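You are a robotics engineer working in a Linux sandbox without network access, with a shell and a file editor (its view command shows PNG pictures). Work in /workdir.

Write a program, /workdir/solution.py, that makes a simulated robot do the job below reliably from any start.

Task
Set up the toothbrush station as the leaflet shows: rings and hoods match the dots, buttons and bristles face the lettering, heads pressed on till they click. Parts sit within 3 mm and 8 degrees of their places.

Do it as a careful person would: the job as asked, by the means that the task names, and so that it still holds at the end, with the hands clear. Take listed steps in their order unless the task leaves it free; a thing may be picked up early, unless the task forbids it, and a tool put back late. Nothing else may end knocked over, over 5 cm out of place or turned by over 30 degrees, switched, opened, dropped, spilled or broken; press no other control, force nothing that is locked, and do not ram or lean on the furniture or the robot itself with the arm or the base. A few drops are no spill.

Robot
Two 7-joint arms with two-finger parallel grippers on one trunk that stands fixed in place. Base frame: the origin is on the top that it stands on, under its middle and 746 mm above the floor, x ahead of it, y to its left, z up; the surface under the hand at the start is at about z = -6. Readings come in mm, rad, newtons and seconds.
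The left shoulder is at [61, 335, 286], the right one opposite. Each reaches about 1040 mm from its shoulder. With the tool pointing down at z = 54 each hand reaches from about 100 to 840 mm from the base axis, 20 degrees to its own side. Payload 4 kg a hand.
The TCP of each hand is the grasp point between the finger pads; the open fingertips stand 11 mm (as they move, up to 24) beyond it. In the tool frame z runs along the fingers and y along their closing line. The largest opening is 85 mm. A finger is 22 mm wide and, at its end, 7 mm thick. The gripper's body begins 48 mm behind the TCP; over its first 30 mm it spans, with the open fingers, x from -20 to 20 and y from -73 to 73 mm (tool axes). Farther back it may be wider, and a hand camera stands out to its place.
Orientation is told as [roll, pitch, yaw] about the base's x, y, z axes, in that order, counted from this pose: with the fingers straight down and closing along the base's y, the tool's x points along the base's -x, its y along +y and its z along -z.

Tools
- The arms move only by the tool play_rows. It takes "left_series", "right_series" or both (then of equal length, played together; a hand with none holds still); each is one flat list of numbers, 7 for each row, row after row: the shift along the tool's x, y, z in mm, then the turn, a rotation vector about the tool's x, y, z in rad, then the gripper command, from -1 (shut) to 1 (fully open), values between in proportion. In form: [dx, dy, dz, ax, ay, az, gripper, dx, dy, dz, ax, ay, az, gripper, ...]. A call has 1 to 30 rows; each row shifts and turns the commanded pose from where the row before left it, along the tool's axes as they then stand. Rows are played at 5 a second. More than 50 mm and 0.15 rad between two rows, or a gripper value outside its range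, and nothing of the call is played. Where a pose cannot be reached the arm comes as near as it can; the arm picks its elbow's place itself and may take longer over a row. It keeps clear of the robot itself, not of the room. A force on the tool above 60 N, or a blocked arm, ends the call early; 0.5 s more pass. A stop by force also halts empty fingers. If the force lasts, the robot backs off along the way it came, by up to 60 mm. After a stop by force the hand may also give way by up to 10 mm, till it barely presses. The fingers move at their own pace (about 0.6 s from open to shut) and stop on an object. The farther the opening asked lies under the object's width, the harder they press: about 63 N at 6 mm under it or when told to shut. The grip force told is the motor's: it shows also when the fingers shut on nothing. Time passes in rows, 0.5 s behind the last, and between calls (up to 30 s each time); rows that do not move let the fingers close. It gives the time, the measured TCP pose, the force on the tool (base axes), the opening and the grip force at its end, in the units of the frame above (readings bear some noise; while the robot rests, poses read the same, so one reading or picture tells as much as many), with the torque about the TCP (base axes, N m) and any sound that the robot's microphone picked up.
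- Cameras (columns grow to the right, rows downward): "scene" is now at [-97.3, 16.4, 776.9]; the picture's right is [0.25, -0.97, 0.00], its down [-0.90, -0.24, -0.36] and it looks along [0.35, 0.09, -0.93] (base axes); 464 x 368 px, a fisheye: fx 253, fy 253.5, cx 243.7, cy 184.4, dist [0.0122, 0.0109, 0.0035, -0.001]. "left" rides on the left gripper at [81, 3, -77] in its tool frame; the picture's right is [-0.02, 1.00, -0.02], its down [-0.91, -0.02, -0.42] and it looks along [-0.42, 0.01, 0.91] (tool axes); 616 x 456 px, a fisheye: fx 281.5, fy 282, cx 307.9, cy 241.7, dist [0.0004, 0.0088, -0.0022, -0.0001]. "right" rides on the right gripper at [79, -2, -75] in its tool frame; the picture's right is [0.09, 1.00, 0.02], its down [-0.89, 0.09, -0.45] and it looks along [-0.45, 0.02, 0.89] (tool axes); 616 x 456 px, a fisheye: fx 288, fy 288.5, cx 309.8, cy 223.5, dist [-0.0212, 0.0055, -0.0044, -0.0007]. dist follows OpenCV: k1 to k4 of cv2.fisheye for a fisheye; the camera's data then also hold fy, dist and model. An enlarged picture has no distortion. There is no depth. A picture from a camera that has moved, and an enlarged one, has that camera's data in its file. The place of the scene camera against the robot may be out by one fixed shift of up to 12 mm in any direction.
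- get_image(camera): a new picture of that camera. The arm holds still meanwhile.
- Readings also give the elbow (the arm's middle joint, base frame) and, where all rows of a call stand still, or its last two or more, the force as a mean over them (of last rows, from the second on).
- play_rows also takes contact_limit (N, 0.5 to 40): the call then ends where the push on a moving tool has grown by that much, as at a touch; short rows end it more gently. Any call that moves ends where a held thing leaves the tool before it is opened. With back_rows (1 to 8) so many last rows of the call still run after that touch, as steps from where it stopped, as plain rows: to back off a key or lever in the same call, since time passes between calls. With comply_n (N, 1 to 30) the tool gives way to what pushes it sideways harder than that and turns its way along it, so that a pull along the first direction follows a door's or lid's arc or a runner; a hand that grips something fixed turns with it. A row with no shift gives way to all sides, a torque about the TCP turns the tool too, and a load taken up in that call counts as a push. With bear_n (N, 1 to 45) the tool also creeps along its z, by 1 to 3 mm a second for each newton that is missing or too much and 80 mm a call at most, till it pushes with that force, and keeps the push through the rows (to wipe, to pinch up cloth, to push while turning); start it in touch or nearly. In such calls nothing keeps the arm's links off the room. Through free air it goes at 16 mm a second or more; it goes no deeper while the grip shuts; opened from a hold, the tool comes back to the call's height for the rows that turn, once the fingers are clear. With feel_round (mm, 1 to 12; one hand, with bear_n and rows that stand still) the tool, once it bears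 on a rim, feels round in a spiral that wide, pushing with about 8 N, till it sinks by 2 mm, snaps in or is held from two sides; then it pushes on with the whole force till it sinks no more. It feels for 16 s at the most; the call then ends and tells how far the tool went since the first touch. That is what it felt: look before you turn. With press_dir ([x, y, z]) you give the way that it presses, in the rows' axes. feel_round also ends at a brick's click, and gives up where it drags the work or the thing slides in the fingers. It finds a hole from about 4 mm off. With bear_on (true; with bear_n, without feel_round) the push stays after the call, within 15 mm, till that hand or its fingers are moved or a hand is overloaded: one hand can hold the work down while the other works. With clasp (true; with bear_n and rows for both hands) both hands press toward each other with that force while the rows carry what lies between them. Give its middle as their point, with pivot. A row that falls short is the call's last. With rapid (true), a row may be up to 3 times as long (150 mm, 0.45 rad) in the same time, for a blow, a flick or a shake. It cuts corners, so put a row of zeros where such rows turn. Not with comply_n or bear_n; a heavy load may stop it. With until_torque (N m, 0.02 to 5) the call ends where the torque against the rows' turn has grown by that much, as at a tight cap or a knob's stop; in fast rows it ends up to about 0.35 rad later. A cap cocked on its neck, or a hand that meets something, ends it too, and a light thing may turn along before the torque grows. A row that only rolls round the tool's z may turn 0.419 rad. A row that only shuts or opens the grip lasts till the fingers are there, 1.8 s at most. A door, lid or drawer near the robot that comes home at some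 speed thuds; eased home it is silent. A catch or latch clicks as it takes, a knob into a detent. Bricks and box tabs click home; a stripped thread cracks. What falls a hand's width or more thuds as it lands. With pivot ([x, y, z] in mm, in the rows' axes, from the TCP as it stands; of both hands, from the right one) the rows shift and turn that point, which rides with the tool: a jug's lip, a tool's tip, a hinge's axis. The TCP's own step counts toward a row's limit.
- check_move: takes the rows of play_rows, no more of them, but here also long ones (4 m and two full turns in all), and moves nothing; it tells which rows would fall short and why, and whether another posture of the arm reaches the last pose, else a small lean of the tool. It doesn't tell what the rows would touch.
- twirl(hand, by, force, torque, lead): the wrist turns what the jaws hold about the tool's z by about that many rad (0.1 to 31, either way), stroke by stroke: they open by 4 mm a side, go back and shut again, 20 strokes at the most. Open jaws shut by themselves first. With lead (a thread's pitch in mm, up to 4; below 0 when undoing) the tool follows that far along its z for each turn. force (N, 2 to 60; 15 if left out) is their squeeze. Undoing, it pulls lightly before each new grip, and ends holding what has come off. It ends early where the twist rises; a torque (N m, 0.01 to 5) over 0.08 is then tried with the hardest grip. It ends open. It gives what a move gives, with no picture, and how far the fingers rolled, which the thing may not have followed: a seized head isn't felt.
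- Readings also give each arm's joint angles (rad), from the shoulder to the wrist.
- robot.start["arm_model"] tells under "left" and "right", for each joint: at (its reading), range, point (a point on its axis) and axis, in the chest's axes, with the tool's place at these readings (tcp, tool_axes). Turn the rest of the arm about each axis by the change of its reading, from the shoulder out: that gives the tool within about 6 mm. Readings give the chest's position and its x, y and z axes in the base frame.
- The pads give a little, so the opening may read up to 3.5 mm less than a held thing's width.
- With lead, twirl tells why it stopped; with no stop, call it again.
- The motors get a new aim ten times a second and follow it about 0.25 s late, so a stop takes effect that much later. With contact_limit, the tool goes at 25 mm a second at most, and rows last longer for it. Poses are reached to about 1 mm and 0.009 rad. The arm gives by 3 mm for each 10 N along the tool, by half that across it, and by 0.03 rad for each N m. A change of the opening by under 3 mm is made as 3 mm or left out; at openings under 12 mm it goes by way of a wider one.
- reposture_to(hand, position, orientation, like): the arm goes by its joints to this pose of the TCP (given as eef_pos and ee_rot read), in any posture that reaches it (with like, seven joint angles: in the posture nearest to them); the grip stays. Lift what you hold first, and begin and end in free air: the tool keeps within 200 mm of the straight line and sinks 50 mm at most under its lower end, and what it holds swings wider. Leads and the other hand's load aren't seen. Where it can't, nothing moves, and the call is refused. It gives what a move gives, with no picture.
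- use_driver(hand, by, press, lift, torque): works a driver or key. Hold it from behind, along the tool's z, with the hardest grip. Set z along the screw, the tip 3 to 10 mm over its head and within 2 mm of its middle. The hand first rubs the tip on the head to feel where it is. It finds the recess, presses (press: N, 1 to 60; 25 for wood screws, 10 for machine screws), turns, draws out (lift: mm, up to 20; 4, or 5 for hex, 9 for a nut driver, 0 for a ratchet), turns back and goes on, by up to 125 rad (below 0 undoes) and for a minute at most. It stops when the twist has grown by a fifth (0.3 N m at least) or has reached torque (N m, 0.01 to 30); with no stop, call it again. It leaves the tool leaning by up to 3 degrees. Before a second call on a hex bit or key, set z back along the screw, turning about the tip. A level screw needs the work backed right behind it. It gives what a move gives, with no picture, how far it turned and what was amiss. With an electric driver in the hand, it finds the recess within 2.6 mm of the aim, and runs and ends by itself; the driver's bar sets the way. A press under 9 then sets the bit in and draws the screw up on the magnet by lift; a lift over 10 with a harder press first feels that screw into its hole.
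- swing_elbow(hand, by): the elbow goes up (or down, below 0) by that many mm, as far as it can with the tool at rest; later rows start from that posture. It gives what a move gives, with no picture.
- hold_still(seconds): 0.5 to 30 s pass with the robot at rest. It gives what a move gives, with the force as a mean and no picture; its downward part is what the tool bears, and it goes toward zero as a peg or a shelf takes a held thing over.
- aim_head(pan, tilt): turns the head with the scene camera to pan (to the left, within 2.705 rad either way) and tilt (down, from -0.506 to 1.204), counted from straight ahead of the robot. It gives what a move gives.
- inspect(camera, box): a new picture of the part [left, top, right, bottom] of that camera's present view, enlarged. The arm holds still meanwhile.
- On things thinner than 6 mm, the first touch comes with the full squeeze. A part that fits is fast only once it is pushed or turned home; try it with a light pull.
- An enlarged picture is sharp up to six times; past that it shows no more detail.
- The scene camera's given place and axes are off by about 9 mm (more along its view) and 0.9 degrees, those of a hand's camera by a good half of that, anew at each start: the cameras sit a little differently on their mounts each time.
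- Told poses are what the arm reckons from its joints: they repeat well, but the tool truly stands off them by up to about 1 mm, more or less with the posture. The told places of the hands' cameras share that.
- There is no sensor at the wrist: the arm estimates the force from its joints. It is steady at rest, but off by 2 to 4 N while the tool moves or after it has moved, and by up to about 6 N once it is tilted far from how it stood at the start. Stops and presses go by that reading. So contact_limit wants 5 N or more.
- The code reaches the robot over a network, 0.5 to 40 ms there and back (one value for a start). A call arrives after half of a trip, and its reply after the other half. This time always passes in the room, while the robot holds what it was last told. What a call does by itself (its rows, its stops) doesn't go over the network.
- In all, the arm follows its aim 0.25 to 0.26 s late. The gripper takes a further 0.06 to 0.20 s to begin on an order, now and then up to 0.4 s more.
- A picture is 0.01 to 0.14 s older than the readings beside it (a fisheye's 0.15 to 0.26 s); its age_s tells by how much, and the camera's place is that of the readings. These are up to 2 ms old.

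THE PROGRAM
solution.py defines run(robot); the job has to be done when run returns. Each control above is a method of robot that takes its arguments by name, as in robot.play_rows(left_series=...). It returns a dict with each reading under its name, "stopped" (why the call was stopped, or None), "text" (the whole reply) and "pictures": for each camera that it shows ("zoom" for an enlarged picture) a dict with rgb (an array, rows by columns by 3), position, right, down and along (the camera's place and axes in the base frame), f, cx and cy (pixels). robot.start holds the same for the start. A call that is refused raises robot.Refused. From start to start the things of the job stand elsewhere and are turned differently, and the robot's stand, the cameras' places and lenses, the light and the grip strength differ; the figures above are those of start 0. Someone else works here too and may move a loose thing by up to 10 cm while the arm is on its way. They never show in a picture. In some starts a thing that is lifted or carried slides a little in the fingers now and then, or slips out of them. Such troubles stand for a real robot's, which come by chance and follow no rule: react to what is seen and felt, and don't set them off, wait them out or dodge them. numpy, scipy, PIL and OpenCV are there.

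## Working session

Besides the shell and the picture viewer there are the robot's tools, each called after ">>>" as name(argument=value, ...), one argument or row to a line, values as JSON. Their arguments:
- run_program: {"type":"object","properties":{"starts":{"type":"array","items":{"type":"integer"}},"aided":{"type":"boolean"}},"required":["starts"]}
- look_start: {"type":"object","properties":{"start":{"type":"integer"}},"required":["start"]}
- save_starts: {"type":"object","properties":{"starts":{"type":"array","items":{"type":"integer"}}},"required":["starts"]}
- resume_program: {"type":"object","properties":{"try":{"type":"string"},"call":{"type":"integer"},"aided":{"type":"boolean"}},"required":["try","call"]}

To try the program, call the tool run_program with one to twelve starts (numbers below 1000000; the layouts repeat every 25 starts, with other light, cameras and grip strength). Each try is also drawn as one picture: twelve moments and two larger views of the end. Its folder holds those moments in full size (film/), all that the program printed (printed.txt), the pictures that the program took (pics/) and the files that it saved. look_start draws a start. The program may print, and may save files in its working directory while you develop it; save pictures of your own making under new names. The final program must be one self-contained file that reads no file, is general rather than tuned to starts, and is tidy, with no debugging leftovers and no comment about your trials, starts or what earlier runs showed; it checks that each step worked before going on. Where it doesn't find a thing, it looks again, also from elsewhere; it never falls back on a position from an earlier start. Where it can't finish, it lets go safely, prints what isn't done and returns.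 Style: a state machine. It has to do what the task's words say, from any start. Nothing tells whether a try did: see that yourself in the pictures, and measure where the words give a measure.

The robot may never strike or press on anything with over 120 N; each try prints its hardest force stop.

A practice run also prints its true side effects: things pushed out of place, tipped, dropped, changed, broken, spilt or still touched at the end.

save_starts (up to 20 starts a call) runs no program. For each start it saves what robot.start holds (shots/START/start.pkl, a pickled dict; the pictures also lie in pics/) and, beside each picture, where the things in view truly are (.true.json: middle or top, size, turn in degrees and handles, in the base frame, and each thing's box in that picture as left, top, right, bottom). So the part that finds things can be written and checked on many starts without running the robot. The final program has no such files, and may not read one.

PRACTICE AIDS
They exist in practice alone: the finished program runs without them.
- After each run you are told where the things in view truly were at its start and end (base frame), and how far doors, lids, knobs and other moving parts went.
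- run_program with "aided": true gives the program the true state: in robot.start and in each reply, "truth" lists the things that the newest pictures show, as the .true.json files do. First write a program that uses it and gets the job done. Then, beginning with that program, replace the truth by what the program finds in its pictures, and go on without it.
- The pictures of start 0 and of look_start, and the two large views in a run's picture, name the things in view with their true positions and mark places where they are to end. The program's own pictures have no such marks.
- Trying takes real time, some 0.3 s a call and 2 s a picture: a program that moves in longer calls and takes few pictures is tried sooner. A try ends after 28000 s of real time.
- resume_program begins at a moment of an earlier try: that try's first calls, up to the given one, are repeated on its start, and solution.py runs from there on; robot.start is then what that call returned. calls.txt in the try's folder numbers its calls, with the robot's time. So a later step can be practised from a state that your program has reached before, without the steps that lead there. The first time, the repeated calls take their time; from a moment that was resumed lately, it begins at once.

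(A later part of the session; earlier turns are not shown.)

View /tmp/a.png

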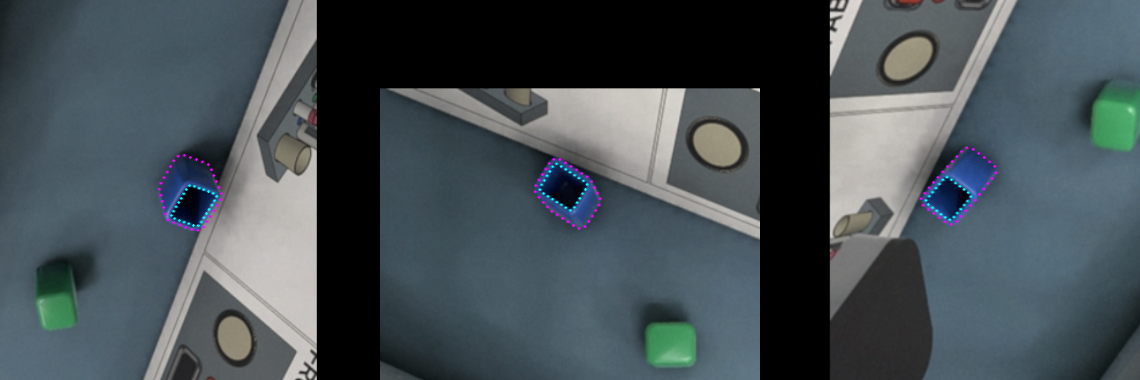

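```bash
cd /workdir && cat src/i_plan.py src/g_hand.py
```

```text
# ---------------------------------------------------------------- choosing a grasp

TILTS = (0.0, -0.25, 0.25, -0.5, 0.5, -0.65, 0.65, -0.8, 0.8, -2.35, 2.35)
SPARE_TILTS = tuple(side * tilt for tilt in (1.05, 1.3, QUARTER, 1.85, 2.1, 2.6, 2.9) for side in (-1, 1)) + (np.pi,)
CANTS = (-0.2, 0.2, -0.35, 0.35)
ROOM_TO_LEAN = 170  # how near to a wall the wrist may lean

# The tool's azimuth in a part's frame (None: whichever is level), the width between the pads, the point between them.
# roll turns the grip about the part's x.
Grip = collections.namedtuple("Grip", "azimuth width point cost roll", defaults=[0])
GRIPS = {
    "timer": [Grip(0, 24, (0, 0, 65), 0)],
    "beaker": [Grip(0, 53.5, (0, 0, 66), 0)],
    "ring": [Grip(0, 21.4, (0, 0, 4.4), 0)],
    "tray": [Grip(0, 31.6, (x, 0, 36), abs(x) / 10) for x in (0, -30, 30)],
    "hood": [Grip(0, 22.5, (0, 0, 17), 0), Grip(QUARTER, 19.3, (0, 0, 17), 0)],
    "handle": [Grip(quarters * QUARTER, (29, 26)[quarters % 2] - narrowing, (0, 0, z), cost + (1.5, 0)[quarters % 2])
               for z, narrowing, cost in ((105, 0, 0), (119, 0.8, 1.5), (129, 2.2, 3)) for quarters in range(4)],
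    "head": [Grip(side * QUARTER, 11.5, (0, 0, 63), 0) for side in (-1, 1)],
}
# Grips that do for setting a part down elsewhere, though not for seating it.
SPARE_GRIPS = {
    "timer": [Grip(0, 24, (0, 0, 7), 1)],
    "ring": [Grip(azimuth, 8.8, (0, 0, 4.4), 2, QUARTER) for azimuth in (0, np.pi)],
    "hood": [Grip(azimuth, 29, (0, 0, 14.5), 2, QUARTER) for azimuth in (0, np.pi)]
            + [Grip(azimuth, 29.5, (0, 0, 20), 5) for azimuth in (-0.7, 0.7)],
    "beaker": [Grip(0, 48, (0, 0, 16), 1)],
    "tray": [Grip(azimuth, width, (47, 0, 17), 1, roll) for azimuth in (0, np.pi) for width, roll in ((31, 0), (34, QUARTER))],
    "handle": [Grip(quarters * QUARTER, (29, 26)[quarters % 2], (0, 0, z), 2) for z in (25, 65) for quarters in range(4)],
    "head": [Grip(0, 15.5, (0, -4.6, 63), 3), Grip(np.pi, 15.5, (0, -4.6, 63), 3), Grip(None, 11.8, (0, 0, 27), 6)],
}

# pose is the tool's in the part's frame.
Grasp = collections.namedtuple("Grasp", "cost pose width spare")
# spin turns the part's frame into the one that the grasp is counted from.
Hold = collections.namedtuple("Hold", "cost spin opening")
NO_HOLD = Hold(np.inf, None, None)


class Move(collections.namedtuple("Move", "cost arm part spin grasp goal width opening brace", defaults=[None])):
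    """How a part gets to a goal pose. grasp is the tool's pose in the part's frame, turned by spin.

    brace is a Move by which the other hand holds something still meanwhile."""

    @property
    def pick(self):
        return self.part.pose @ self.spin @ self.grasp

    @property
    def clearance(self):
        """How far above the pick the open fingers are clear of the part."""
        return self.part.top + 8 - lowest_point(self.pick, self.opening)


def centred(held, grasp):
    """A part's pose in the tool's frame once the pads have squared it and brought it to their middle."""
    planned = inverse(grasp)
    return shift((held - planned)[:3, 3] * (1, 0, 1)) @ planned


class Prism:
    """The upright block with rounded corners that holds some points and all below them.

    berth is the room to be left round it for being known only roughly."""

    def __init__(self, points, berth=0.0):
        flat = points[:, :2].astype(np.float32)
        centre, size, angle = cv2.minAreaRect(flat)
        spare = max(size[0] * size[1] - cv2.contourArea(cv2.convexHull(flat)), 0)
        self.centre = np.array(centre)
        self.axes = turn(Z * np.radians(angle))[:2, :2]
        self.corner = min(np.sqrt(spare / (4 - np.pi)), min(size) / 2)
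        self.core = np.array(size) / 2 - self.corner
        self.top = points[:, 2].max()
        self.berth = berth
        self.bounds = [*(flat.min(0) - berth - 18).tolist(), *(points.max(0) + berth + (18, 18, 7)).tolist()]

    def beside(self, points):
        offsets = np.abs((points[..., :2] - self.centre) @ self.axes) - self.core
        return norm(np.maximum(offsets, 0)) + np.minimum(offsets.max(-1), 0) - self.corner - self.berth

    def gap(self, points):
        """The least room between the block and points; heights are known well and count double."""
        above = 2 * (points[:, 2] - self.top) - self.berth
        low = above < 30
        return np.maximum(self.beside(points[low]), above[low]).min(initial=30.0)


def crowding(points, prisms):
    """The cost of coming so near to things; infinite at a touch."""
    (near, right, bottom), (far, left, _) = points.min(0).tolist(), points.max(0).tolist()
    cost = 0.0
    for prism in prisms:
        low_x, low_y, high_x, high_y, high_z = prism.bounds
        if low_x < far and low_y < left and near < high_x and right < high_y and bottom < high_z:
            gap = prism.gap(points)
            if gap < 1.5:
                return np.inf
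            cost += (max(14 - gap, 0) / 7) ** 2
    return cost


def route(arm, goal, body, prisms, least, via=()):
    """Poses from above the tool to above a goal, just so high that body (tool frame) passes over all things."""
    poses = arm.arc(goal)
    if len(via):
        knots = np.vstack([arm.aim[:3, 3], via, goal[:3, 3]])[:, :2]
        ways = np.r_[0, np.cumsum(norm(np.diff(knots, axis=0)))]
        poses = arm.arc(goal, ways[-1] / 35)
        for pose, way in zip(poses, np.linspace(0, ways[-1], len(poses))):
            pose[:2, 3] = [np.interp(way, ways, column) for column in knots.T]
    heights = []
    for pose in poses:
        points = apply(pose, body)
        rise = least - points[:, 2].min()
        for prism in prisms:
            rise = max(rise, prism.top + 22 - points[prism.beside(points) < 35, 2].min(initial=np.inf))
        while rise < 0 and arm.posture(shift(Z * rise) @ pose) is None:
            rise += 15
        heights.append(pose[2, 3] + rise)
    heights[0], heights[-1] = max(heights[0], arm.aim[2, 3]), max(heights[-1], goal[2, 3])
    steps = np.arange(len(poses))
    heights = (heights - 50 * np.abs(steps - steps[:, None])).max(1)
    return [at_height(pose, z) for pose, z in zip(poses, heights)]


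def strain(arm, pose):
    """The cost of an arm's posture at a pose, to which it comes straight down; infinite out of reach."""
    overhead = None if arm.posture(pose) is None else arm.overhead(pose)
    if overhead is None:
        return np.inf
    above = [at_height(pose, min(pose[2, 3] + rise, 290)) for rise in (50, 110)]
    postures = [arm.posture(between) for between in (pose, *above, overhead)]
    if any(posture is None for posture in postures):
        return np.inf
    _, _, _, bend, twist, _, roll = np.array(postures).T
    tcp, wrist = pose[:3, 3], arm.wrist(pose) + arm.shoulder
    if np.ptp(roll) > 2 or any(wall.beside(wrist) < min(ROOM_TO_LEAN, wall.beside(tcp) - 40) for wall in arm.walls):
        return np.inf
    lean = np.pi - lean_of(pose)
    return (np.interp(bend.max(), (2.3, 2.42, 2.5), (0, 0.5, 3)) + 2 * max(0.9 - bend.min(), 0) + 2 * max(np.abs(roll).max() - 2.2, 0)
            + max(np.abs(twist).max() - 1.0, 0) + norm(arm.wrist(pose)) / 500 + 0.2 * abs(roll[0])
            + 1.5 * lean + 0.5 * (lean > 0.1) + 20 * max(lean - 0.85, 0)
            + 6 * sum(not apart(pose, failed, 30, 0.4) for failed in arm.failed))


def grasps_of(part, spare):
    """The ways to hold a part that keep it clear of the palm; with spare also those that can't seat it."""
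    skin = np.vstack([solid.skin(8) for solid in part.shape.solids])
    level = heading(part.pose[2, :3])
    found = []
    for grip in GRIPS[part.kind] + SPARE_GRIPS.get(part.kind, []) * spare:
        if grip.point[2] > 125 and lean_of(part.pose) > 0.6:
            continue  # a lying handle would slip out of a grip on its tapered end
        width = grip.width * part.scale
        azimuths = (level, level + np.pi) if grip.azimuth is None else (grip.azimuth,)
        for azimuth, tilt in itertools.product(azimuths, TILTS + SPARE_TILTS * spare):
            pose = (shift(np.array(grip.point) * part.scale) @ turn(X * grip.roll) @ hand_pose((0, 0, 0), azimuth, tilt)
                    @ shift(Z * (11 - tip_reach(width))))
            if not PALM.holds(apply(inverse(pose), skin)).any():
                found.append(Grasp(grip.cost, pose, width, grip not in GRIPS[part.kind] or tilt not in TILTS))
    return found


def overreach(pose, width, part):
    """How far the tool has to be raised from a pose so that the fingers, open or shut, stay above a part's foot."""
    return max(part.bottom + 2 - min(lowest_point(pose, width + room) for room in (0, 20)), 0)


def raised(grasp, part):
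    """A grasp drawn up just so far that the fingers don't reach under the part."""
    return grasp._replace(pose=shift(part.pose[2, :3] * overreach(part.pose @ grasp.pose, grasp.width, part)) @ grasp.pose)


@functools.lru_cache(None)
def spins(kind):
    return np.array([turn(Z * 2 * np.pi * index / SYMMETRY[kind]) for index in range(SYMMETRY[kind])])


def best_hold(arm, part, grasp, prisms):
    """How an arm can best shut or open its hand on a part with a grasp."""
    turns = spins(part.kind)
    poses = part.pose @ turns @ grasp.pose
    options = []
    for index in np.flatnonzero((np.abs(poses[:, 2, 1]) < 0.36) & (poses[:, 2, 2] < -0.55)):
        lack = overreach(poses[index], grasp.width, part)
        pose = shift(Z * lack) @ poses[index]
        if lack < 14:
            options.append((strain(arm, pose) + 15 * abs(pose[2, 1]), turns[index], pose))
    best = NO_HOLD
    for cost, spin, pose in sorted(options, key=lambda option: option[0]):
        if cost >= best.cost:
            break
        sight = np.linspace(part.middle, (pose @ arm.mount)[:3, 3] + Z * 20, 24)[3:]
        cost += min(crowding(sight, prisms), 30 / part.shape.radius)
        for room, extra in ((14, 0), (7, 0.7)):
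            opening = round(grasp.width + room + 20 * abs(pose[2, 1]))
            total = cost + extra + crowding(apply(pose, hand_skin(opening)), prisms)
            best = Hold(total, spin, opening) if total < best.cost else best
    return best


def plan_move(part, goals, obstacles, stops=(), seating=True):
    """The first Move of the cheapest sequence that brings a part to one of the goals, or None.

    On its way the part may be set down at stops. obstacles holds the prisms for each arm."""
    poses = [*goals, *stops]
    spare = bool(stops) or not seating
    grasps = grasps_of(part, spare)
    off_centre = [grasp._replace(pose=grasp.pose @ shift(X * x), spare=True) for grasp in grasps for x in (-6, 6)]
    canted = [Grasp(grasp.cost, grasp.pose @ shift(Z * 11) @ turn(X * cant) @ shift(Z * -11), grasp.width + 8 * abs(cant), True)
              for grasp in grasps for cant in CANTS]
    for some in (grasps, off_centre, canted)[:3 if spare else 1]:
        ways = [(arm, grasp, best_hold(arm, part, grasp, obstacles[arm])) for arm in obstacles for grasp in some]
        ways = [(arm, grasp, pick) for arm, grasp, pick in ways if pick.cost < np.inf]
        if ways:
            break
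    else:
        return None
    ways += [(arm, grasp, NO_HOLD) for arm in obstacles for grasp in grasps
             if stops and not any(arm is way[0] and grasp is way[1] for way in ways)]
    holds = [[NO_HOLD if seating and grasp.spare and index < len(goals) else best_hold(arm, part.at(pose), grasp, obstacles[arm])
              for arm, grasp, _ in ways] for index, pose in enumerate(poses)]
    costs = np.array([[hold.cost for hold in row] for row in holds])
    efforts = np.array([5 + grasp.cost for _, grasp, _ in ways])
    onward = np.where(np.arange(len(poses)) < len(goals), 0, np.inf)[:, None]
    for _ in range(3):
        onward = np.minimum(onward, (costs + efforts + (costs + onward).min(0)).min(1, keepdims=True))
    spots = np.array(poses)[:, None, :3, 3]
    way = norm(spots - part.middle) + seating * norm(spots - spots[0])
    totals = efforts + [pick.cost for *_, pick in ways] + way / 200 + costs + onward
    if totals.min() == np.inf:
        return None
    where, which = np.unravel_index(totals.argmin(), totals.shape)
    arm, grasp, pick = ways[which]
    goal = poses[where] @ holds[where][which].spin
    grasp = raised(raised(grasp, part.at(part.pose @ pick.spin)), part.at(goal))
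    return Move(totals.min(), arm, part, pick.spin, grasp.pose, goal, grasp.width, pick.opening)


def rock(arm, foot, axis, cycles, twist=0.0, rise=0.0, swivel=0.0):
    """Rocks a held handle about an axis through its foot while turning it, raising it or swivelling it to and fro."""
    arm.move(*(shift(foot + Z * rise * share) @ turn(axis * 0.06 * np.sin(2 * np.pi * cycles * share))
               @ turn(Z * (twist * share + swivel * np.sin(6 * np.pi * share))) @ shift(-foot) @ arm.aim
               for share in np.linspace(0, 1, 8 * cycles + 1)))


def untwist(handle, rack):
    """The turn that frees a handle, which jams in its socket unless it stands about square; 0 if it is free."""
    askew = wrap(yaw_of(handle.pose) - yaw_of(rack.pose), np.pi)
    askew, play = (askew, 0.25) if abs(askew) < 1 else (wrap(askew, QUARTER), 0.07)
    return -askew - 0.04 * np.sign(askew) if abs(askew) > play else 0.0
# ---------------------------------------------------------------- the hand's body

FULL_OPENING = 85.0


def hand_pose(position, azimuth, tilt=0.0):
    """The tool pointing down with its camera toward azimuth; a tilt above 0 lowers the camera."""
    return standing(position, azimuth) @ turn(Y * tilt) @ turn(X * np.pi)


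def tip_reach(opening):
    """How far the fingertips stand beyond the TCP."""
    return np.sqrt(57.0 ** 2 - (opening / 2 - 6) ** 2) - 32.7


@functools.lru_cache(None)
def finger_solids(opening):
    inner, tip = opening / 2, tip_reach(opening)
    elbow = 69 - 7 * (opening / FULL_OPENING) ** 2
    solids = []
    for side in (-1, 1):
        def plate(half, *section):
            return np.array([(x, side * y, z) for x in (-half, half) for y, z in section])

        pad = side * inner, side * (inner + 7.5)
        solids += [
            Solid("pad", corners((-11, 11), pad, (tip - 38, tip - 3.5)), corners((-7.5, 7.5), pad, [tip])),
            Solid("back", plate(8, (inner + 7, tip - 3), (inner + 14, tip - 6), (inner + 14, tip - 40),
                                (inner + 7, tip - 40))),
            Solid("knuckle", plate(13.5, (inner + 1, tip - 38), (inner + 14, tip - 37), (inner + 30, tip - 43),
                                   (inner + 33, tip - 52), (inner + 1, tip - 52))),
            Solid("link", plate(19.5, (inner + 19, tip - 51), (inner + 24, tip - 44), (inner + 32, tip - 47),
                                (elbow + 6, -88), (elbow - 6, -94))),
            Solid("link", plate(19.5, (inner + 1, tip - 40), (inner + 13, tip - 40), (inner + 14, tip - 48),
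                                (20, -80), (7, -76)))]
    return solids


PALM = Solid("palm", corners((-19, 19), (-22, 22), [-49]), corners((-19, 19), (-42, 42), (-75, -100)))
BODY_SOLIDS = [
    PALM,
    lathe("wrist", (-92, 38), (-260, 40), (-330, 48)),
    Solid("plug", corners((-58, -33), (-18, 18), (-83, -122))),
    Solid("camera", corners((62, 98), (-16, 16), (-76, -118))),
    Solid("visor", corners((30, 78), (-46, 46), (-133, -175)))]


@functools.lru_cache(None)
def hand_skin(opening):
    """Points all over the hand, in the tool's frame."""
    return np.vstack([solid.skin(8 if solid.paint == "link" else 4) for solid in finger_solids(opening)]
                     + [solid.skin(12) for solid in BODY_SOLIDS])


def lowest_point(pose, opening):
    return (hand_skin(round(opening)) @ pose[2, :3]).min() + pose[2, 3]
```

```bash
cd /workdir && cat src/k_job.py
```

```text
# ---------------------------------------------------------------- the job

STEPS = (("timer", "tray"), ("beaker",), ("handle",), ("ring",), ("head",), ("hood",))
# How far a part goes into or over its host, how far short of that it is already caught by it,
# from how far above it is aimed, and how far under its width the fingers are told to shut.
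Handling = collections.namedtuple("Handling", "entry slack hover squeeze")
HANDLING = {"timer": Handling(22, 10, 20, 5), "tray": Handling(22, 10, 20, 5), "beaker": Handling(22, 10, 20, 5),
            "handle": Handling(22, 10, 65, 8), "ring": Handling(33, 7, 18, 4), "head": Handling(24, 19, 20, 11),
            "hood": Handling(25, 10, 20, 4)}
HEAD_POSES = ((0.0, 1.05), (0.5, 0.9), (-0.5, 0.9), (0.0, 0.7))  # pan and tilt
ELBOW_ROOM = 330  # an arm that stands nearer to the back wall could strike what hangs there
# Camera places over a hand's half of the table and over the rest of it (x, y, azimuth).
LOOKOUTS = ((170, 460, QUARTER), (430, 410, 0.0), (410, 130, 0.0), (170, 110, -QUARTER))
FURTHER_LOOKOUTS = ((230, -90, -0.8), (480, 20, 0.0), (780, 30, 0.0), (780, 280, 0.0), (620, 260, QUARTER))
# Camera places toward a spot (distance, azimuth, tilt).
CLOSE_LOOKS = ((330, -2.6, -0.1), (380, -QUARTER, 0.2), (290, -0.2, -0.42), (320, 1.2, -0.1))
SEARCH_LOOKS = ((400, -2.6, -0.1), (430, -QUARTER, 0.1), (380, -0.2, -0.42), (400, 1.2, -0.1))
FRONT_LOOKS = ((320, -2.6, 0.2), (320, -3.5, 0.2))
ALL_ROUND = tuple((330, azimuth, 0.15) for azimuth in np.arange(-3, 5) * np.pi / 4)
TILES = corners((-510, -255, 0, 255, 510), (-230, 20, 270), [25])  # round the station
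SURE, LIKELY = 0.95, 0.75  # ratings of a find
EASY = 6                   # the cost up to which a hold is an easy one
MOST_TRIES = 14
MOST_SHIFTS = 4
MOST_MISSES = 6
MOST_STAGES = 12
MOST_SURVEYS = 6
MOST_HALTS = 40

State = enum.Enum("State", "LOCATE PREPARE SURVEY CALIBRATE FIND CHOOSE EXAMINE APPROACH GRASP TWIST WRENCH LIFT CARRY "
                           "AIM INSERT PRESS RELEASE VERIFY INSPECT SEARCH RECOVER FINISH DONE")


class Seat:
    """A part's place, at an offset from its host: the station, or the part in the seat below."""

    def __init__(self, kind, offset, colour=None, below=None, after=None):
        self.kind = kind
        self.offset = np.array(offset, float)
        self.position = self.offset + (below.position if below else 0)
        self.colour = colour
        self.below = below
        self.after = after or below
        self.part = None
        self.inspected = False
        self.tries = 0

    def __str__(self):
        return f"{self.colour} {self.kind}" if self.colour else self.kind

    @property
    def ready(self):
        return self.part is None and self.tries < MOST_TRIES and (self.after is None or self.after.part is not None)

    @property
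    def covered(self):
        """The part that lies between the fingers as this seat's part is put over it."""
        return self.below.part if self.kind == "hood" else None

    def takes(self, part):
        return (part.kind, part.colour) == (self.kind, self.colour)

    def stack(self):
        """The seats under this one, and this one."""
        return (self.after.stack() if self.after else []) + [self]

    def goal(self, station):
        on_part = self.below and self.below.part
        return standing(on_part.point(self.offset) if on_part else station.point(self.position), yaw_of(station.pose))

    def holds(self, part, station):
        """Whether a part sits well in this seat. A handle is at first held to half of what the task allows."""
        goal = self.goal(station)
        askew = wrap(yaw_of(part.pose) - yaw_of(goal), 2 * np.pi / SYMMETRY[self.kind]) * (SYMMETRY[self.kind] <= 2)
        angle = 0.07 if self.kind == "handle" and not self.inspected else 0.12
        return norm(part.middle - part.at(goal).middle) < 2.9 and max(abs(askew), lean_of(part.pose)) < angle

    def bed(self, station):
        """A part that sits well stands upright at its seat's height, more exactly than a picture tells."""
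        self.part.pose = standing((*self.part.point((0, 0, self.part.shape.middle[2]))[:2], self.goal(station)[2, 3]),
                                  yaw_of(self.part.pose))


def seats_for(colours):
    """All seats in the leaflet's order, for the dots' colours from left to right."""
    wells = [Seat(kind, (*at, WELL_FLOOR)) for kind, at, _ in WELLS]
    handles = [seat for seat in wells if seat.kind == "handle"]
    rings = [Seat("ring", (0, 0, 128), colours[COLUMNS.index(seat.offset[0])], seat) for seat in handles]
    heads = [Seat("head", (0, 0, 137.3), None, ring.below, ring) for ring in rings]
    hoods = [Seat("hood", (0, -4.25, 52.3), ring.colour, head) for ring, head in zip(rings, heads)]
    return wells + rings + heads + hoods


class Job:
    """The state machine. Each state is the method of its name, which returns the next state."""

    def __init__(self, robot):
        self.robot = robot
        self.arms = [Arm(robot, name) for name in ("left", "right")]
        self.workers = self.arms  # those that have room to work
        self.arm = self.arms[0]  # the arm at work; the other one is parked
        self.scene = None
        self.seats = []
        self.move = None         # the planned Move of a part
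        self.seat = None         # the seat that it goes to; None if it is only set down
        self.held = None         # its pose in the tool's frame while it is gripped
        self.origin = None       # its pose when it was lifted
        self.goal = None         # the pose at which it is to be let go
        self.lost = []           # parts that are no longer where they were
        self.examined = set()    # the handles of which it is known how they are turned
        self.views = []          # those of the latest survey
        self.shifts = collections.Counter()  # how often each part has been moved other than to its seat
        self.pressing = ()       # the step for which room has just been made
        self.surveys = 0
        self.halts = 0
        self.misses = 0

    def run(self):
        state = State.LOCATE
        while state is not State.DONE:
            try:
                state = getattr(self, state.name.lower())()
            except (Halted, self.robot.Refused):
                self.halts += 1
                state = State.RECOVER if self.halts < MOST_HALTS else State.FINISH

    # -------- getting about

    def other(self, arm):
        return self.arms[arm is self.arms[0]]

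    def parking(self, arm):
        """Where a hand waits: out of the other one's way, with the station in its camera's field."""
        y = np.clip(self.scene.station.middle[1] + arm.side * 380, -500, 400)
        return hand_pose((280, y, 365), arm.side * QUARTER, 0.33) if arm in self.workers else arm.aim

    def stow(self, arm):
        """Stretches an arm out along the wall for good, so that its elbow stays low, and turns its camera to the station."""
        station = self.scene.station
        x = apply(inverse(station.pose), arm.shoulder)[0]
        goal = station.pose @ hand_pose((x - np.sign(x) * 560, 290, 370), QUARTER, 0.2)
        arm.move(shift((goal - arm.aim)[:3, 3]) @ arm.aim)
        arm.raise_elbow()
        roll = wrap(arm.joints[6] + yaw_of(inverse(arm.aim) @ goal)) - arm.joints[6]
        arm.move(*(arm.aim @ turn(Z * roll * share) for share in (1 / 3, 2 / 3)), goal)

    def nearer(self, spot):
        return self.workers[-int(spot[1] < self.scene.station.middle[1])]

    def park(self, arm):
        if apart(arm.aim, self.parking(arm), 5, 0.1):
            arm.move(arm.arc(arm.aim)[0])
            arm.swing(self.parking(arm))

    def engage(self, arm):
        self.park(self.other(arm))
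        self.arm = arm

    def travel(self, goal, *load):
        """Brings the tool over all things to above a goal; higher while a tall part is unaccounted for.

        A load is carried low, and as little as may be over places from which it would be hard to get back."""
        arm, scene = self.arm, self.scene
        body = np.vstack([hand_skin(round(opening))[::5] for opening in (arm.opening, arm.asked)]
                         + [apply(self.held, part.shape.points) for part in load])
        prisms = scene.prisms(*load)[len(scene.robot):]
        least = scene.table + max([45 if load else 105] + [2 * SHAPES[kind].radius + 30 for kind, _ in self.missing()])
        direct, *others = [route(arm, goal, body, prisms, least, via)
                           for via in (scene.courses(arm.aim[:3, 3], goal[:3, 3]) if load else [()])]
        others = [poses for poses in others if all(arm.posture(pose) is not None for pose in poses)]
        arm.follow(min([direct, *others], key=lambda poses: scene.risk(poses, body)), bool(load))

    def look_round(self, spot, radius, looks, ahead=0.0):
        """Views of a spot from those of several sides, counted from the azimuth ahead, that the hand can get to."""
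        arm, views, prisms = self.arm, [], self.obstacles(self.arm)
        for distance, azimuth, tilt in looks:
            straight = arm.viewpoint(spot, distance, ahead + arm.side * azimuth, tilt)
            lens = (straight @ arm.mount)[:3, 3]
            for pose in (standing(lens, aside) @ shift(-lens) @ straight for aside in (0, 0.6, -0.6, 1.2, -1.2)):
                if strain(arm, pose) < np.inf and not crowding(apply(pose, hand_skin(round(FULL_OPENING))), prisms):
                    arm.move(arm.arc(pose)[0])
                    arm.asked = FULL_OPENING
                    arm.follow([*arm.arc(pose), pose])
                    views.append(arm.look(ball(spot, radius)))
                    break
        return views

    # -------- keeping track of the parts

    def loose(self):
        return [part for part in self.scene.parts if all(seat.part is not part for seat in self.seats)]

    def unexamined(self):
        return [part for part in self.loose() if part.kind == "handle" and part not in self.examined]

    def missing(self):
        """How many parts of each (kind, colour) are still to be found."""
        return (collections.Counter((seat.kind, seat.colour) for seat in self.seats)
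                - collections.Counter((part.kind, part.colour) for part in self.scene.parts))

    def find_missing(self, views, area, enough=SURE):
        """Looks for the missing parts in views: first for those that stand or lie flat, then for any other.

        Once a part has been lost and may lean anyhow, a flat guess has to be very good to end the search.
        Returns the leads to those that are still missing."""
        scene, rated = self.scene, collections.defaultdict(list)
        for stage, least in enumerate((SURE if scene.vacated else LIKELY, SURE, enough)):
            for (kind, colour), count in sorted(self.missing().items(), key=lambda item: -SHAPES[item[0][0]].radius):
                model = Thing(kind, scene.station.scale, np.eye(4), colour)
                if stage < 2:
                    sides = SIDES[kind] if stage else (-Z, *SIDES[kind]) if kind == "hood" else (-Z,)
                    guesses, spread = scene.flat_guesses(model, count, views, area, sides), ON_SUPPORT
                else:
                    guesses, spread = strays(model, views, area, scene.relief), ANY_WAY
                rated[kind, colour] += scene.rate(guesses, views, spread)
                for part in scene.adopt(rated[kind, colour], count, least, views):
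                    may_be_racked = "rack" not in scene.props or part.bottom > scene.table + 3
                    if kind == "handle" and lean_of(part.pose) < 0.1 and may_be_racked and not scene.rack_of(part):
                        scene.find_rack(part, views)
        return [lead for key in self.missing() for lead in scene.leads(rated[key])]

    def look_near(self, thing, enough):
        """If the like of a thing is missing, looks round its place from close by. Returns further leads."""
        if not self.missing()[thing.kind, thing.colour]:
            return []
        spot = thing.middle * (1, 1, 0)
        self.engage(self.nearer(spot))
        area = np.clip(area_round(spot[None], 190), *self.scene.area)
        return self.find_missing(self.look_round(spot, 170, SEARCH_LOOKS), area, enough)

    def lose(self, part):
        self.scene.parts.remove(part)
        self.lost.append(part)
        self.scene.vacated.append(part.middle)
        return State.SEARCH

    def holding(self):
        return self.arm.opening > max(self.arm.asked + 1, self.move.width - 5)

    @property
    def place(self):
        """The tool's pose that brings the held part to its goal."""
        return self.goal @ inverse(self.held)

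    # -------- planning

    def obstacles(self, arm, *but):
        other = self.other(arm)
        parked = Prism(np.vstack([outline(800, 100, at=spot) for spot in (other.shoulder, self.parking(other)[:, 3])]))
        return self.scene.prisms(*but) + self.scene.walls + [parked]

    def plan(self, part, goals, *but, **options):
        return plan_move(part, goals, {arm: self.obstacles(arm, part, *but) for arm in self.workers}, **options)

    def can_pick(self, part, limit, *but, coming=()):
        """Whether a hand can take a part at a cost under a limit, with some things gone and these prisms added."""
        obstacles = {arm: [*self.obstacles(arm, part, *but), *coming] for arm in self.workers}
        return any(best_hold(arm, part, grasp, obstacles[arm]).cost < limit for grasp in grasps_of(part, True) for arm in obstacles)

    def candidates(self, seat):
        """The loose parts for a seat. One that lies across it or is nearly in it is the only one."""
        spot = seat.goal(self.scene.station)[:3, 3]
        parts = [part for part in self.loose() if seat.takes(part)]
        return [part for part in parts if Prism(part.points()).beside(spot) < 15 and part.top > spot[2]] or parts

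    def jam(self, part):
        rack = self.scene.rack_of(part) if part.kind == "handle" else None
        return untwist(part, rack) if rack else 0.0

    def plan_twist(self, seat):
        """A Move that frees a handle in the rack, while the others still weigh that down. A stubborn one waits for room."""
        parts = self.candidates(seat)
        for part in parts:
            if self.jam(part) and self.shifts[part] < 2 * (1 + len(COLUMNS) - len(parts)):
                goal = spun(part, self.jam(part)).pose
                if self.shifts[part]:
                    yield from sorted(self.plan_wrench(part, goal), key=lambda move: move.cost + move.brace.cost)
                yield self.plan(part, [goal])

    def plan_wrench(self, part, goal):
        """Moves that turn a handle in its socket while the other hand holds the rack by another one, arms uncrossed."""
        scene = self.scene
        for arm, helper in itertools.permutations(self.workers, 2):
            move = plan_move(part, [goal], {arm: scene.prisms(part) + scene.walls})
            for other in scene.parts if move else ():
< truncated lines 286-468 >
...nned = self.move.pick
        self.travel(planned)
        views = [arm.look(ball(part.middle, 120))]
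        for other in self.loose():
            if norm(other.middle - part.middle) < 180 and not self.scene.misses_at(other) and self.scene.gone(other, views[0]):
                return self.lose(other)
        self.scene.track(part, views, ON_SUPPORT)
        if apart(planned, self.move.pick, 9, 0.25):
            return State.CHOOSE
        arm.move(shift(Z * self.move.clearance) @ self.move.pick, speed=100, settle=2)
        views.append(arm.look(ball(part.middle, part.shape.radius + 12)))
        if part.kind != "handle":
            part.pose = oriented(part, views, self.scene.blockers(part)).pose
        if not self.scene.track(part, views, NEARBY):
            return self.lose(part)
        return State.CHOOSE if apart(planned, self.move.pick, 9, 0.25) else State.GRASP

    def grasp(self):
        """Shuts the fingers on the part; their opening has to be its width then."""
        arm, part, pick = self.arm, self.move.part, self.move.pick
        above = shift(Z * self.move.clearance) @ pick
        arm.move(above, speed=50)
        arm.feel(pick)
        if (arm.pose - pick)[2, 3] < 3:
            arm.grip(self.move.width - HANDLING[part.kind].squeeze)
            if self.holding() and arm.opening < self.move.width + 2 + 18 * abs(pick[2, 1]):
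                for seat in self.seats:
                    seat.part = None if seat.part is part else seat.part
                self.held = centred(inverse(arm.pose) @ part.pose @ self.move.spin, self.move.grasp)
                self.goal, self.origin = self.move.goal, arm.pose @ self.held
                self.misses = arm.clicks = 0
                if self.scene.rack_of(part.at(self.goal)):
                    return State.TWIST
                return State.LIFT if apart(self.origin, self.goal, 20, 0.3) else State.INSERT
            arm.grip(self.move.opening)
        arm.failed.append(pick)
        arm.move(above, speed=60)
        return self.lose(part)

    def twist(self):
        """Turns a handle in its socket by stages, rocking it and pressing it down, for as long as the grip is good.

        A rack that goes along is turned back, which it does easily with the pressure off."""
        arm, part, props = self.arm, self.move.part, self.scene.props
        rack, foot = props["rack"], part.point((0, 0, 9))
        arm.failed.append(self.move.pick)
        for _ in range(MOST_STAGES):
            angle = wrap(yaw_of(self.goal) - yaw_of(arm.pose @ self.held))
            stages = int(abs(angle) / 0.25) + 1
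            arm.bear(36)
            rock(arm, foot, rack.pose[:3, 0], 3, twist=angle / stages)
            arm.ease()
            self.scene.find_rack(part, [either.look(rack.points()) for either in self.arms])
            strayed = wrap(yaw_of(props["rack"].pose) - yaw_of(rack.pose))
            went_along = 0.05 < strayed * np.sign(angle) < 0.4
            if went_along:
                arm.move(standing(foot, -strayed) @ shift(-foot) @ arm.aim, turn_speed=0.3)
            if stages == 1 and not went_along or (self.place - arm.pose)[2, 3] > 28 or arm.opening > 30 * part.scale:
                break
        return State.RELEASE

    def wrench(self):
        """Turns a stubborn handle in its socket, rocking it, while the other hand holds the rack."""
        part, rack = self.move.part, self.scene.props["rack"]
        self.examined.discard(part)
        moves = sorted((self.move, self.move.brace), key=lambda move: move.arm is not self.nearer(rack.middle))
        self.engage(moves[0].arm)
        with self.gripping(moves[0]), self.gripping(moves[1]):
            angle = wrap(yaw_of(self.move.goal) - yaw_of(part.pose))
            rock(self.move.arm, part.point((0, 0, 9)), rack.pose[:3, 0], 3 + int(15 * abs(angle)), twist=angle)
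        return State.EXAMINE

    @contextlib.contextmanager
    def gripping(self, move):
        """Holds a thing for a while. Whatever happens, the hand lets go and is parked afterwards."""
        self.arm = arm = move.arm
        arm.asked = move.opening
        arm.failed.append(move.pick)
        try:
            self.travel(move.pick)
            arm.move(shift(Z * move.clearance) @ move.pick, speed=100, settle=2)
            arm.feel(move.pick)
            if (arm.pose - move.pick)[2, 3] < 3:
                arm.grip(move.width - 8)
            if abs(arm.opening - move.width) > 5:
                raise Halted(arm.text)
            yield
        finally:
            arm.grip(move.opening)
            self.park(arm)

    def lift(self):
        """Raises the part. A handle is drawn by stages; if the rack comes along, it is put back and worked loose."""
        arm, part, start = self.arm, self.move.part, self.arm.aim
        rack = self.scene.rack_of(part)
        if not rack:
            arm.move(shift(Z * 30) @ start, speed=40)
            return State.CARRY if self.holding() else State.RECOVER
        if self.misses:
            rock(arm, part.point((0, 0, 9)), rack.pose[:3, 0], 12, rise=20, swivel=0.12)
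        for rise in (24 if self.misses else 12, 40):
            arm.move(shift(Z * rise) @ start, speed=30, settle=1)
            part.pose = arm.pose @ self.held
            if not self.holding():
                return State.RECOVER
            views = [either.look(rack.points()) for either in self.arms]
            if self.scene.rack_rose(views, part, rise):
                arm.feel(start)
                part.pose = self.origin
                return self.miss(State.LIFT, 3)
        if self.misses:
            self.scene.find_rack(part.at(self.origin), views)
        self.misses = 0
        return State.CARRY

    def carry(self):
        self.travel(self.place, self.move.part)
        return State.AIM if self.holding() else State.RECOVER

    def aim(self):
        """Hovers over the goal and sees how the part hangs in the fingers and where its host stands.

        A head that turns out to face the wrong way is set down again."""
        arm, part, seat = self.arm, self.move.part, self.seat
        handling = HANDLING[part.kind]
        arm.move(shift(Z * (handling.entry * part.scale + handling.hover)) @ self.place, speed=100, settle=2)
        part.pose = arm.pose @ self.held
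        points = np.vstack([ball(part.middle, part.shape.radius + 5), ball(self.goal[:3, 3] + Z * 10, 38)])
        own, aside = arm.look(points), self.other(arm).look(points)
        if seat:
            host, play = (seat.below.part, HOST_PLAY) if seat.below else (self.scene.station, STATION_PLAY)
            blockers = self.scene.blockers(host) + arm.solids()
            host = fit(host, [own], play, blockers, shift(host.point(seat.offset)))
            aside = aligned(aside, host, STATION_PLAY, blockers)
            self.goal = standing(host.point(seat.offset), yaw_of(self.goal))
        slid = [part.at(shift(Z * -drop) @ arm.pose @ turn(Y * angle) @ self.held)
                for drop in (0, 4, 8, 13) for angle in (0, -0.08, 0.08, -0.18, 0.18)]
        blockers = self.scene.blockers(part) + arm.solids()
        seen = best_fit(slid, [own, aside], IN_HAND, blockers, arm.pose)
        if agreement(seen, [own], blockers)[0] > 0.6:
            part.pose, self.held = seen.pose, inverse(arm.pose) @ seen.pose
        if seat and part.kind == "head" and banding(part.at(part.pose @ turn(Z * np.pi)), [own]) > banding(part, [own]) + 0.12:
            return self.miss(State.AIM, MOST_MISSES)
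        unsure = unit(arm.pose[:3, 0] * (1, 1, 0))
        self.goal = shift(unsure * 1.5 * (self.misses // 2) * (-1) ** self.misses) @ self.goal
        return State.INSERT

    def insert(self):
        """Lowers the part till it is borne. It has to have gone all the way by then."""
        arm, part = self.arm, self.move.part
        arm.move(at_height(self.place, max(arm.aim[2, 3], self.place[2, 3] + 4)), speed=25, turn_speed=0.2)
        borne = arm.feel(shift(Z * -9) @ self.place)
        short = (arm.pose - self.place)[2, 3]
        if not self.holding() or not self.seat:
            return State.RELEASE
        if borne and short < HANDLING[part.kind].slack:
            return State.PRESS if part.kind == "head" else State.RELEASE
        return self.miss(State.AIM, 2 - borne) if apart(self.origin, self.goal, 20, 0.3) else State.RELEASE

    def miss(self, again, weight=1):
        """Counts a failed go. After too many, the part is set down: on a free spot, or where it came from."""
        self.misses += weight
        if self.misses < MOST_MISSES:
            return again
        arm, part = self.arm, self.move.part
        arm.failed.append(arm.pose)
        stuck = again is State.LIFT or not self.seat
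        if self.seat and self.seat.after:
            self.seat.after.inspected = False
        self.seat, self.goal, self.misses = None, arm.pose @ self.held if stuck else self.origin, 0
        if stuck:
            return State.INSERT
        grasp, prisms, least = Grasp(0, inverse(self.held), self.move.width, False), self.obstacles(arm, part), np.inf
        for pose in self.scene.free_poses(part, [-Z]):
            hold = best_hold(arm, part.at(pose), grasp, prisms)
            if hold.cost < least:
                least, self.goal = hold.cost, pose @ hold.spin
        return State.CARRY

    def press(self):
        """Pushes the head on, harder and harder, till it clicks."""
        arm = self.arm
        with contextlib.suppress(Halted):
            for _ in range(32):
                if arm.force[2] > (12 if arm.clicks else 52):
                    break
                arm.move(shift(Z * -2) @ arm.aim, speed=12)
        arm.ease()
        return State.RELEASE

    def release(self):
        arm, part = self.arm, self.move.part
        girth = 2 * np.abs(apply(self.held, part.shape.points)[:, 1]).max()
        arm.grip((self.move.width if self.seat else girth) + 8)
        top = max(part.at(pose).top for pose in (arm.pose @ self.held, self.goal))
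        part.pose, self.held = self.goal, None
        if self.seat:
            self.seat.part, self.seat.inspected = part, False
        self.examined.discard(part)
        arm.move(shift(Z * (top + 12 - lowest_point(arm.pose, arm.asked))) @ arm.aim, speed=80, settle=2)
        return State.EXAMINE if part.kind == "handle" and self.scene.rack_of(part) else State.VERIFY

    def verify(self):
        """Sees whether the part stayed where it was let go."""
        part = self.move.part
        there = self.scene.track(part, [self.arm.look(ball(part.middle, part.shape.radius + 18))], NEARBY)
        if self.seat:
            return State.CHOOSE if there and self.seat.holds(part, self.scene.station) else State.INSPECT
        return State.CHOOSE if there else self.lose(part)

    def inspect(self):
        """Looks at newly seated parts, and those under them, from the front. One that sits badly counts as loose."""
        station = self.scene.station
        stacks = [seat.stack() for seat in self.seats if seat.part and not seat.inspected]
        seats = [seat for seat in self.seats if seat.part and any(seat in stack for stack in stacks)]
        points = np.vstack([seat.part.points() for seat in seats] + [station.point(DOTS)])
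        spot = (points.min(0) + points.max(0)) / 2
        views = []
        for arm in (self.arm, self.other(self.arm)):
            if len(views) < 2 and arm in self.workers:
                self.engage(arm)
                views += self.look_round(spot, norm(points - spot).max() + 10, FRONT_LOOKS, yaw_of(station.pose) + QUARTER)
        views = [aligned(view, station, STATION_PLAY, self.scene.blockers(station)) for view in views]
        for seat in seats:
            part, blockers = seat.part, self.scene.blockers(seat.part)
            rises = np.linspace(0, HANDLING[part.kind].entry, 6)
            tips = (0, -0.18, 0.18) if part.kind == "tray" else (0,)
            guesses = [part.at(shift(Z * rise) @ part.pose @ turn(Y * tip)) for tip in tips for rise in rises]
            seen = best_fit(guesses, views, IN_SEAT, blockers)
            if (part.kind == "handle" and not (seat.holds(seen, station) and shade(seen, views, blockers) > 0.2)
                    or part.kind == "head" and banding(seen, views, blockers) < -0.1):
                seen = fit(oriented(seen, views, blockers), views, IN_SEAT, blockers)
            part.pose = seen.pose
            if views and agreement(part, views, blockers)[0] < (0.5 if seat.holds(part, station) or seat.below else 0.72):
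                seat.part = None
                self.lose(part)
            elif seat.holds(part, station):
                seat.bed(station)
            elif seat.tries < MOST_TRIES:
                seat.part = None
            seat.inspected = True
        return State.SEARCH if self.lost else State.CHOOSE

    def search(self):
        """Looks round where parts were last seen, and over the whole table if that doesn't do."""
        while self.lost:
            for lead in self.look_near(self.lost.pop(), SURE):
                self.look_near(lead, LIKELY)
        return State.SURVEY if self.missing() and self.surveys < MOST_SURVEYS else State.CHOOSE

    def recover(self):
        """Goes on after a move that was cut short or a part that left the fingers."""
        arm = self.arm
        if "the robot's body" in arm.text:
            arm.back_off()
        if not self.seats:
            return State.SURVEY if self.scene and self.surveys < MOST_SURVEYS else State.FINISH
        if self.held is None:
            if self.move:
                arm.failed.append(self.move.pick)
            return State.SEARCH if self.lost else State.CHOOSE
        arm.grip(arm.asked)
        if self.holding() and not self.scene.rack_of(self.move.part.at(arm.pose @ self.held)):
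            return self.miss(State.CARRY, 3)
        if self.holding():
            self.seat, self.goal = None, self.origin
            arm.failed.append(self.move.pick)
            arm.feel(self.place)
        if norm((arm.pose - self.place)[:2, 3]) < 8:
            return State.RELEASE
        self.move.part.pose, self.held = arm.pose @ self.held, None
        arm.grip(self.move.opening)
        return self.lose(self.move.part)

    def finish(self):
        """Sets down what is still held, takes the hands away and tells what isn't done."""
        with contextlib.suppress(Halted, self.robot.Refused):
            if self.held is not None:
                self.arm.feel(at_height(self.arm.aim, self.scene.table))
                self.arm.grip(self.move.opening)
            if self.scene:
                self.park(self.arm)
        undone = [str(seat) for seat in self.seats if seat.part is None] if self.seats else ["any part (no station seen)"]
        print("Not in place: " + ", ".join(undone) if undone else "The toothbrush station is set up.")
        return State.DONE


def run(robot):
    Job(robot).run()
```

```bash
cd /workdir && sed -n 286,470p src/k_job.py
```

```text
                if other.kind == "handle" and scene.rack_of(other) and (other.middle - part.middle)[1] * helper.side > 30:
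                    hand = [Prism(apply(pose, solid.points), 12) for pose in (move.pick, move.goal @ move.grasp)
                            for solid in BODY_SOLIDS + finger_solids(move.opening)]
                    brace = plan_move(other, [other.pose], {helper: scene.prisms(other) + scene.walls + hand})
                    if brace:
                        yield move._replace(brace=brace)

    def plan_seating(self, seat):
        """The best Move of a part straight into a seat."""
        moves = [self.plan(part, [seat.goal(self.scene.station)], seat.covered) for part in self.candidates(seat)]
        yield from sorted(filter(None, moves), key=lambda move: (abs(self.jam(move.part)), move.cost))

    def plan_detour(self, seat):
        """A Move of a part to a free spot: one from where it can be brought on to a seat, or else any."""
        for part in self.candidates(seat):
            lying = lean_of(part.pose) > 0.3
            stops = self.scene.free_poses(part, (-Z, *SIDES[part.kind]) if lying else (-Z,))
            yield self.plan(part, [seat.goal(self.scene.station)], seat.covered, stops=stops)
            if lying and self.shifts[part] < MOST_SHIFTS:
                yield from self.plan_aside(part)

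    def plan_aside(self, part):
        """A Move of a part to a free spot. Before a handle leaves the rack, those that jam there are freed."""
        if self.scene.rack_of(part):
            yield from self.plan_twist(next(seat for seat in self.seats if seat.takes(part)))
        yield self.plan(part, self.scene.free_poses(part, [-part.pose[2, :3]]), seating=False)

    def plan_clearing(self, seat):
        """A Move that takes a neighbour out of the way of a part for a seat; at need one that is seated already."""
        seated = [other.part for other in self.seats if other.part and other.kind in ("timer", "tray", "beaker")]
        for part in self.candidates(seat):
            loose = sorted(self.loose(), key=lambda other: -norm(other.middle - part.middle))
            near = [other for other in seated + loose[:-1] if self.shifts[other] < MOST_SHIFTS
                    and norm(other.middle - part.middle) < part.shape.radius + 2 * other.shape.radius + 50]
            for limit in (EASY, np.inf):
                if self.can_pick(part, limit, *near):
                    for other in list(near):
                        if self.can_pick(part, limit, *(rest for rest in near if rest is not other)):
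                            near.remove(other)
                    yield from itertools.chain.from_iterable(map(self.plan_aside, near[::-1]))

    def plan_ahead(self, _):
        """A Move that takes a part from where a hand will hardly get at it once more seats are filled."""
        station, loose = self.scene.station, self.loose()
        for part in loose:
            if Prism(station.points()).beside(part.middle) < 100 and part.bottom < self.scene.table + 4 and self.shifts[part] < 2:
                last = max(index for index, seat in enumerate(self.seats) if seat.kind == part.kind)
                coming = [Prism(solid.points) for seat in self.seats[:last + 1] if not seat.part and self.candidates(seat) != [part]
                          for solid in Thing(seat.kind, station.scale, seat.goal(station)).solids()]
                if coming and any(not self.can_pick(part, limit + 2, *loose, coming=coming) and self.can_pick(part, limit, *loose)
                                  for limit in (EASY, np.inf)):
                    yield from self.plan_aside(part)

    # -------- states

    def locate(self):
        """The head finds the station roughly. That tells where the walls are, before the arms go anywhere."""
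        camera = Camera("scene", self.robot.start["pictures"]["scene"])
        for pan, tilt in HEAD_POSES:
            self.robot.aim_head(pan=pan, tilt=tilt)
            lens = inverse(told_pose(self.robot.get_image(camera="scene")["pictures"]["scene"]))
            boxes = [camera.box(apply(lens, ball(spot, 260))) for spot in corners((280, 500), (-160, 0, 160), [30])]
            station = find_station([View(camera, self.robot.inspect(camera="scene", box=box)["pictures"]["zoom"]) for box in boxes])
            if station:
                self.scene = Scene(station, [arm.shoulder for arm in self.arms])
                self.workers = [arm for arm in self.arms if self.scene.walls[0].beside(arm.shoulder) > ELBOW_ROOM]
                return State.PREPARE if self.workers else State.FINISH
        return State.FINISH

    def prepare(self):
        """Raises the hands and parks them."""
        for arm in self.arms:
            arm.walls = self.scene.walls
            arm.move(at_height(arm.aim, max(arm.aim[2, 3], 330)))
            if arm in self.workers:
                arm.move(shift((320, arm.shoulder[1], 350) - arm.aim[:3, 3]) @ arm.aim)
            else:
                self.stow(arm)
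        self.park(self.arm)
        return State.SURVEY

    def survey(self):
        """The hands look over the table, each time from somewhat different places."""
        swerve = 0.15 * ((self.surveys + 1) // 2) * (-1) ** self.surveys
        bias, tiles = self.scene.top.centre[1] / 1000, apply(self.scene.station.pose, TILES)
        self.surveys += 1
        self.views = []
        for arm in self.workers:
            self.engage(arm)
            self.park(arm)
            for x, y, azimuth in LOOKOUTS + FURTHER_LOOKOUTS * (len(self.workers) == 1):
                spot = np.array([x, (arm.side + bias) * y, 0.0])
                for view in self.look_round(spot, 400, [(440, azimuth, -0.42)], swerve):
                    self.views += [view] + [arm.look(tile + corners((-150, 150), (-150, 150), [0])) for tile in tiles if arm.faces(tile)]
        return State.FIND if self.seats else State.CALIBRATE

    def calibrate(self):
        """Finds the station exactly. Its dots, seen from all round, show how the hands' cameras sit."""
        again = State.SURVEY if self.surveys < MOST_SURVEYS else State.FINISH
        station = find_station(self.views)
        if not station:
            return again
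        spot = station.point(DOTS.mean(0))
        for arm in self.arms[::-1]:
            if arm in self.workers:
                self.engage(arm)
                self.views += self.look_round(spot, 115, CLOSE_LOOKS)
            else:
                self.views.append(arm.look(ball(spot, 115)))
        for reach in (20, 5):
            sightings = read_dots(self.views, station, reach)
            if len({(view.camera, index) for view, index, *_ in sightings}) < len(self.arms) * len(DOTS):
                return again
            station, misfit = fit_cameras(sightings, station)
        if misfit > 2:
            return again
        balance(self.views, station)
        self.scene.props["station"] = station
        self.seats = seats_for(dot_colours(sightings))
        return State.FIND

    def find(self):
        """Finds the props and the parts in the survey's views."""
        self.park(self.arm)
        self.scene.find_top(self.views)
        self.scene.find_leaflet(self.views)
        self.scene.find_board(self.views)
        views, self.views = self.views, []
        for lead in self.find_missing(views, self.scene.area):
            self.look_near(lead, LIKELY)
        return State.CHOOSE

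    def choose(self):
        """Plans the next move of the first step that isn't done. Each step is inspected before the next.

        A part for which there is no move is looked at anew."""
        for kinds in (self.pressing, *STEPS):
            seats = [seat for seat in self.seats if seat.kind in kinds]
            ready = [seat for seat in seats if seat.ready]
            if ready and "handle" in kinds and self.unexamined():
                return State.EXAMINE
            planners = self.plan_twist, self.plan_seating, self.plan_detour, self.plan_clearing
            for planner, seat in (*zip([self.plan_ahead], ready), *itertools.product(planners, ready)):
                self.move = next(filter(None, planner(seat)), None)
                if self.move and self.move.part in self.unexamined():
                    return State.EXAMINE
                if self.move:
                    self.seat = None if apart(self.move.goal, seat.goal(self.scene.station), 1, 4) else seat
                    seat.tries += planner in (self.plan_seating, self.plan_detour)
                    self.shifts[self.move.part] += self.seat is None
                    self.pressing = kinds if planner == self.plan_clearing else ()
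                    return State.WRENCH if self.move.brace else State.APPROACH
            if any(seat.part and not seat.inspected for seat in seats):
                return State.INSPECT
            if any(self.missing()[seat.kind, seat.colour] for seat in ready) and self.surveys < MOST_SURVEYS:
                return State.SURVEY
            for seat in ready:
                for part in self.candidates(seat):
                    if self.scene.misses_at(part) < 2:
                        seat.tries += 1
                        return self.lose(part)
        return State.FINISH

    def examine(self):
        """Looks at loose handles from all round to see how they and their rack are turned."""
        first = self.unexamined()[0]
        parts = [part for part in self.unexamined() if norm(part.middle - first.middle) < 200]
        self.examined.update(parts)
        spot = np.mean([part.middle for part in parts], 0)
        self.engage(self.nearer(spot))
        views = self.look_round(spot, max(norm(part.middle - spot) for part in parts) + 80, ALL_ROUND)
        for part in parts if views else ():
            part.pose = oriented(part, views, self.scene.blockers(part)).pose
        if views and self.scene.rack_of(first):
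            self.scene.find_rack(first, views)
        return State.CHOOSE

    def approach(self):
        """Comes down over the part, looking twice whether it and its neighbours are still there."""
        arm, part = self.move.arm, self.move.part
        self.engage(arm)
        arm.asked = self.move.opening
        planned = self.move.pick
        self.travel(planned)
        views = [arm.look(ball(part.middle, 120))]
```

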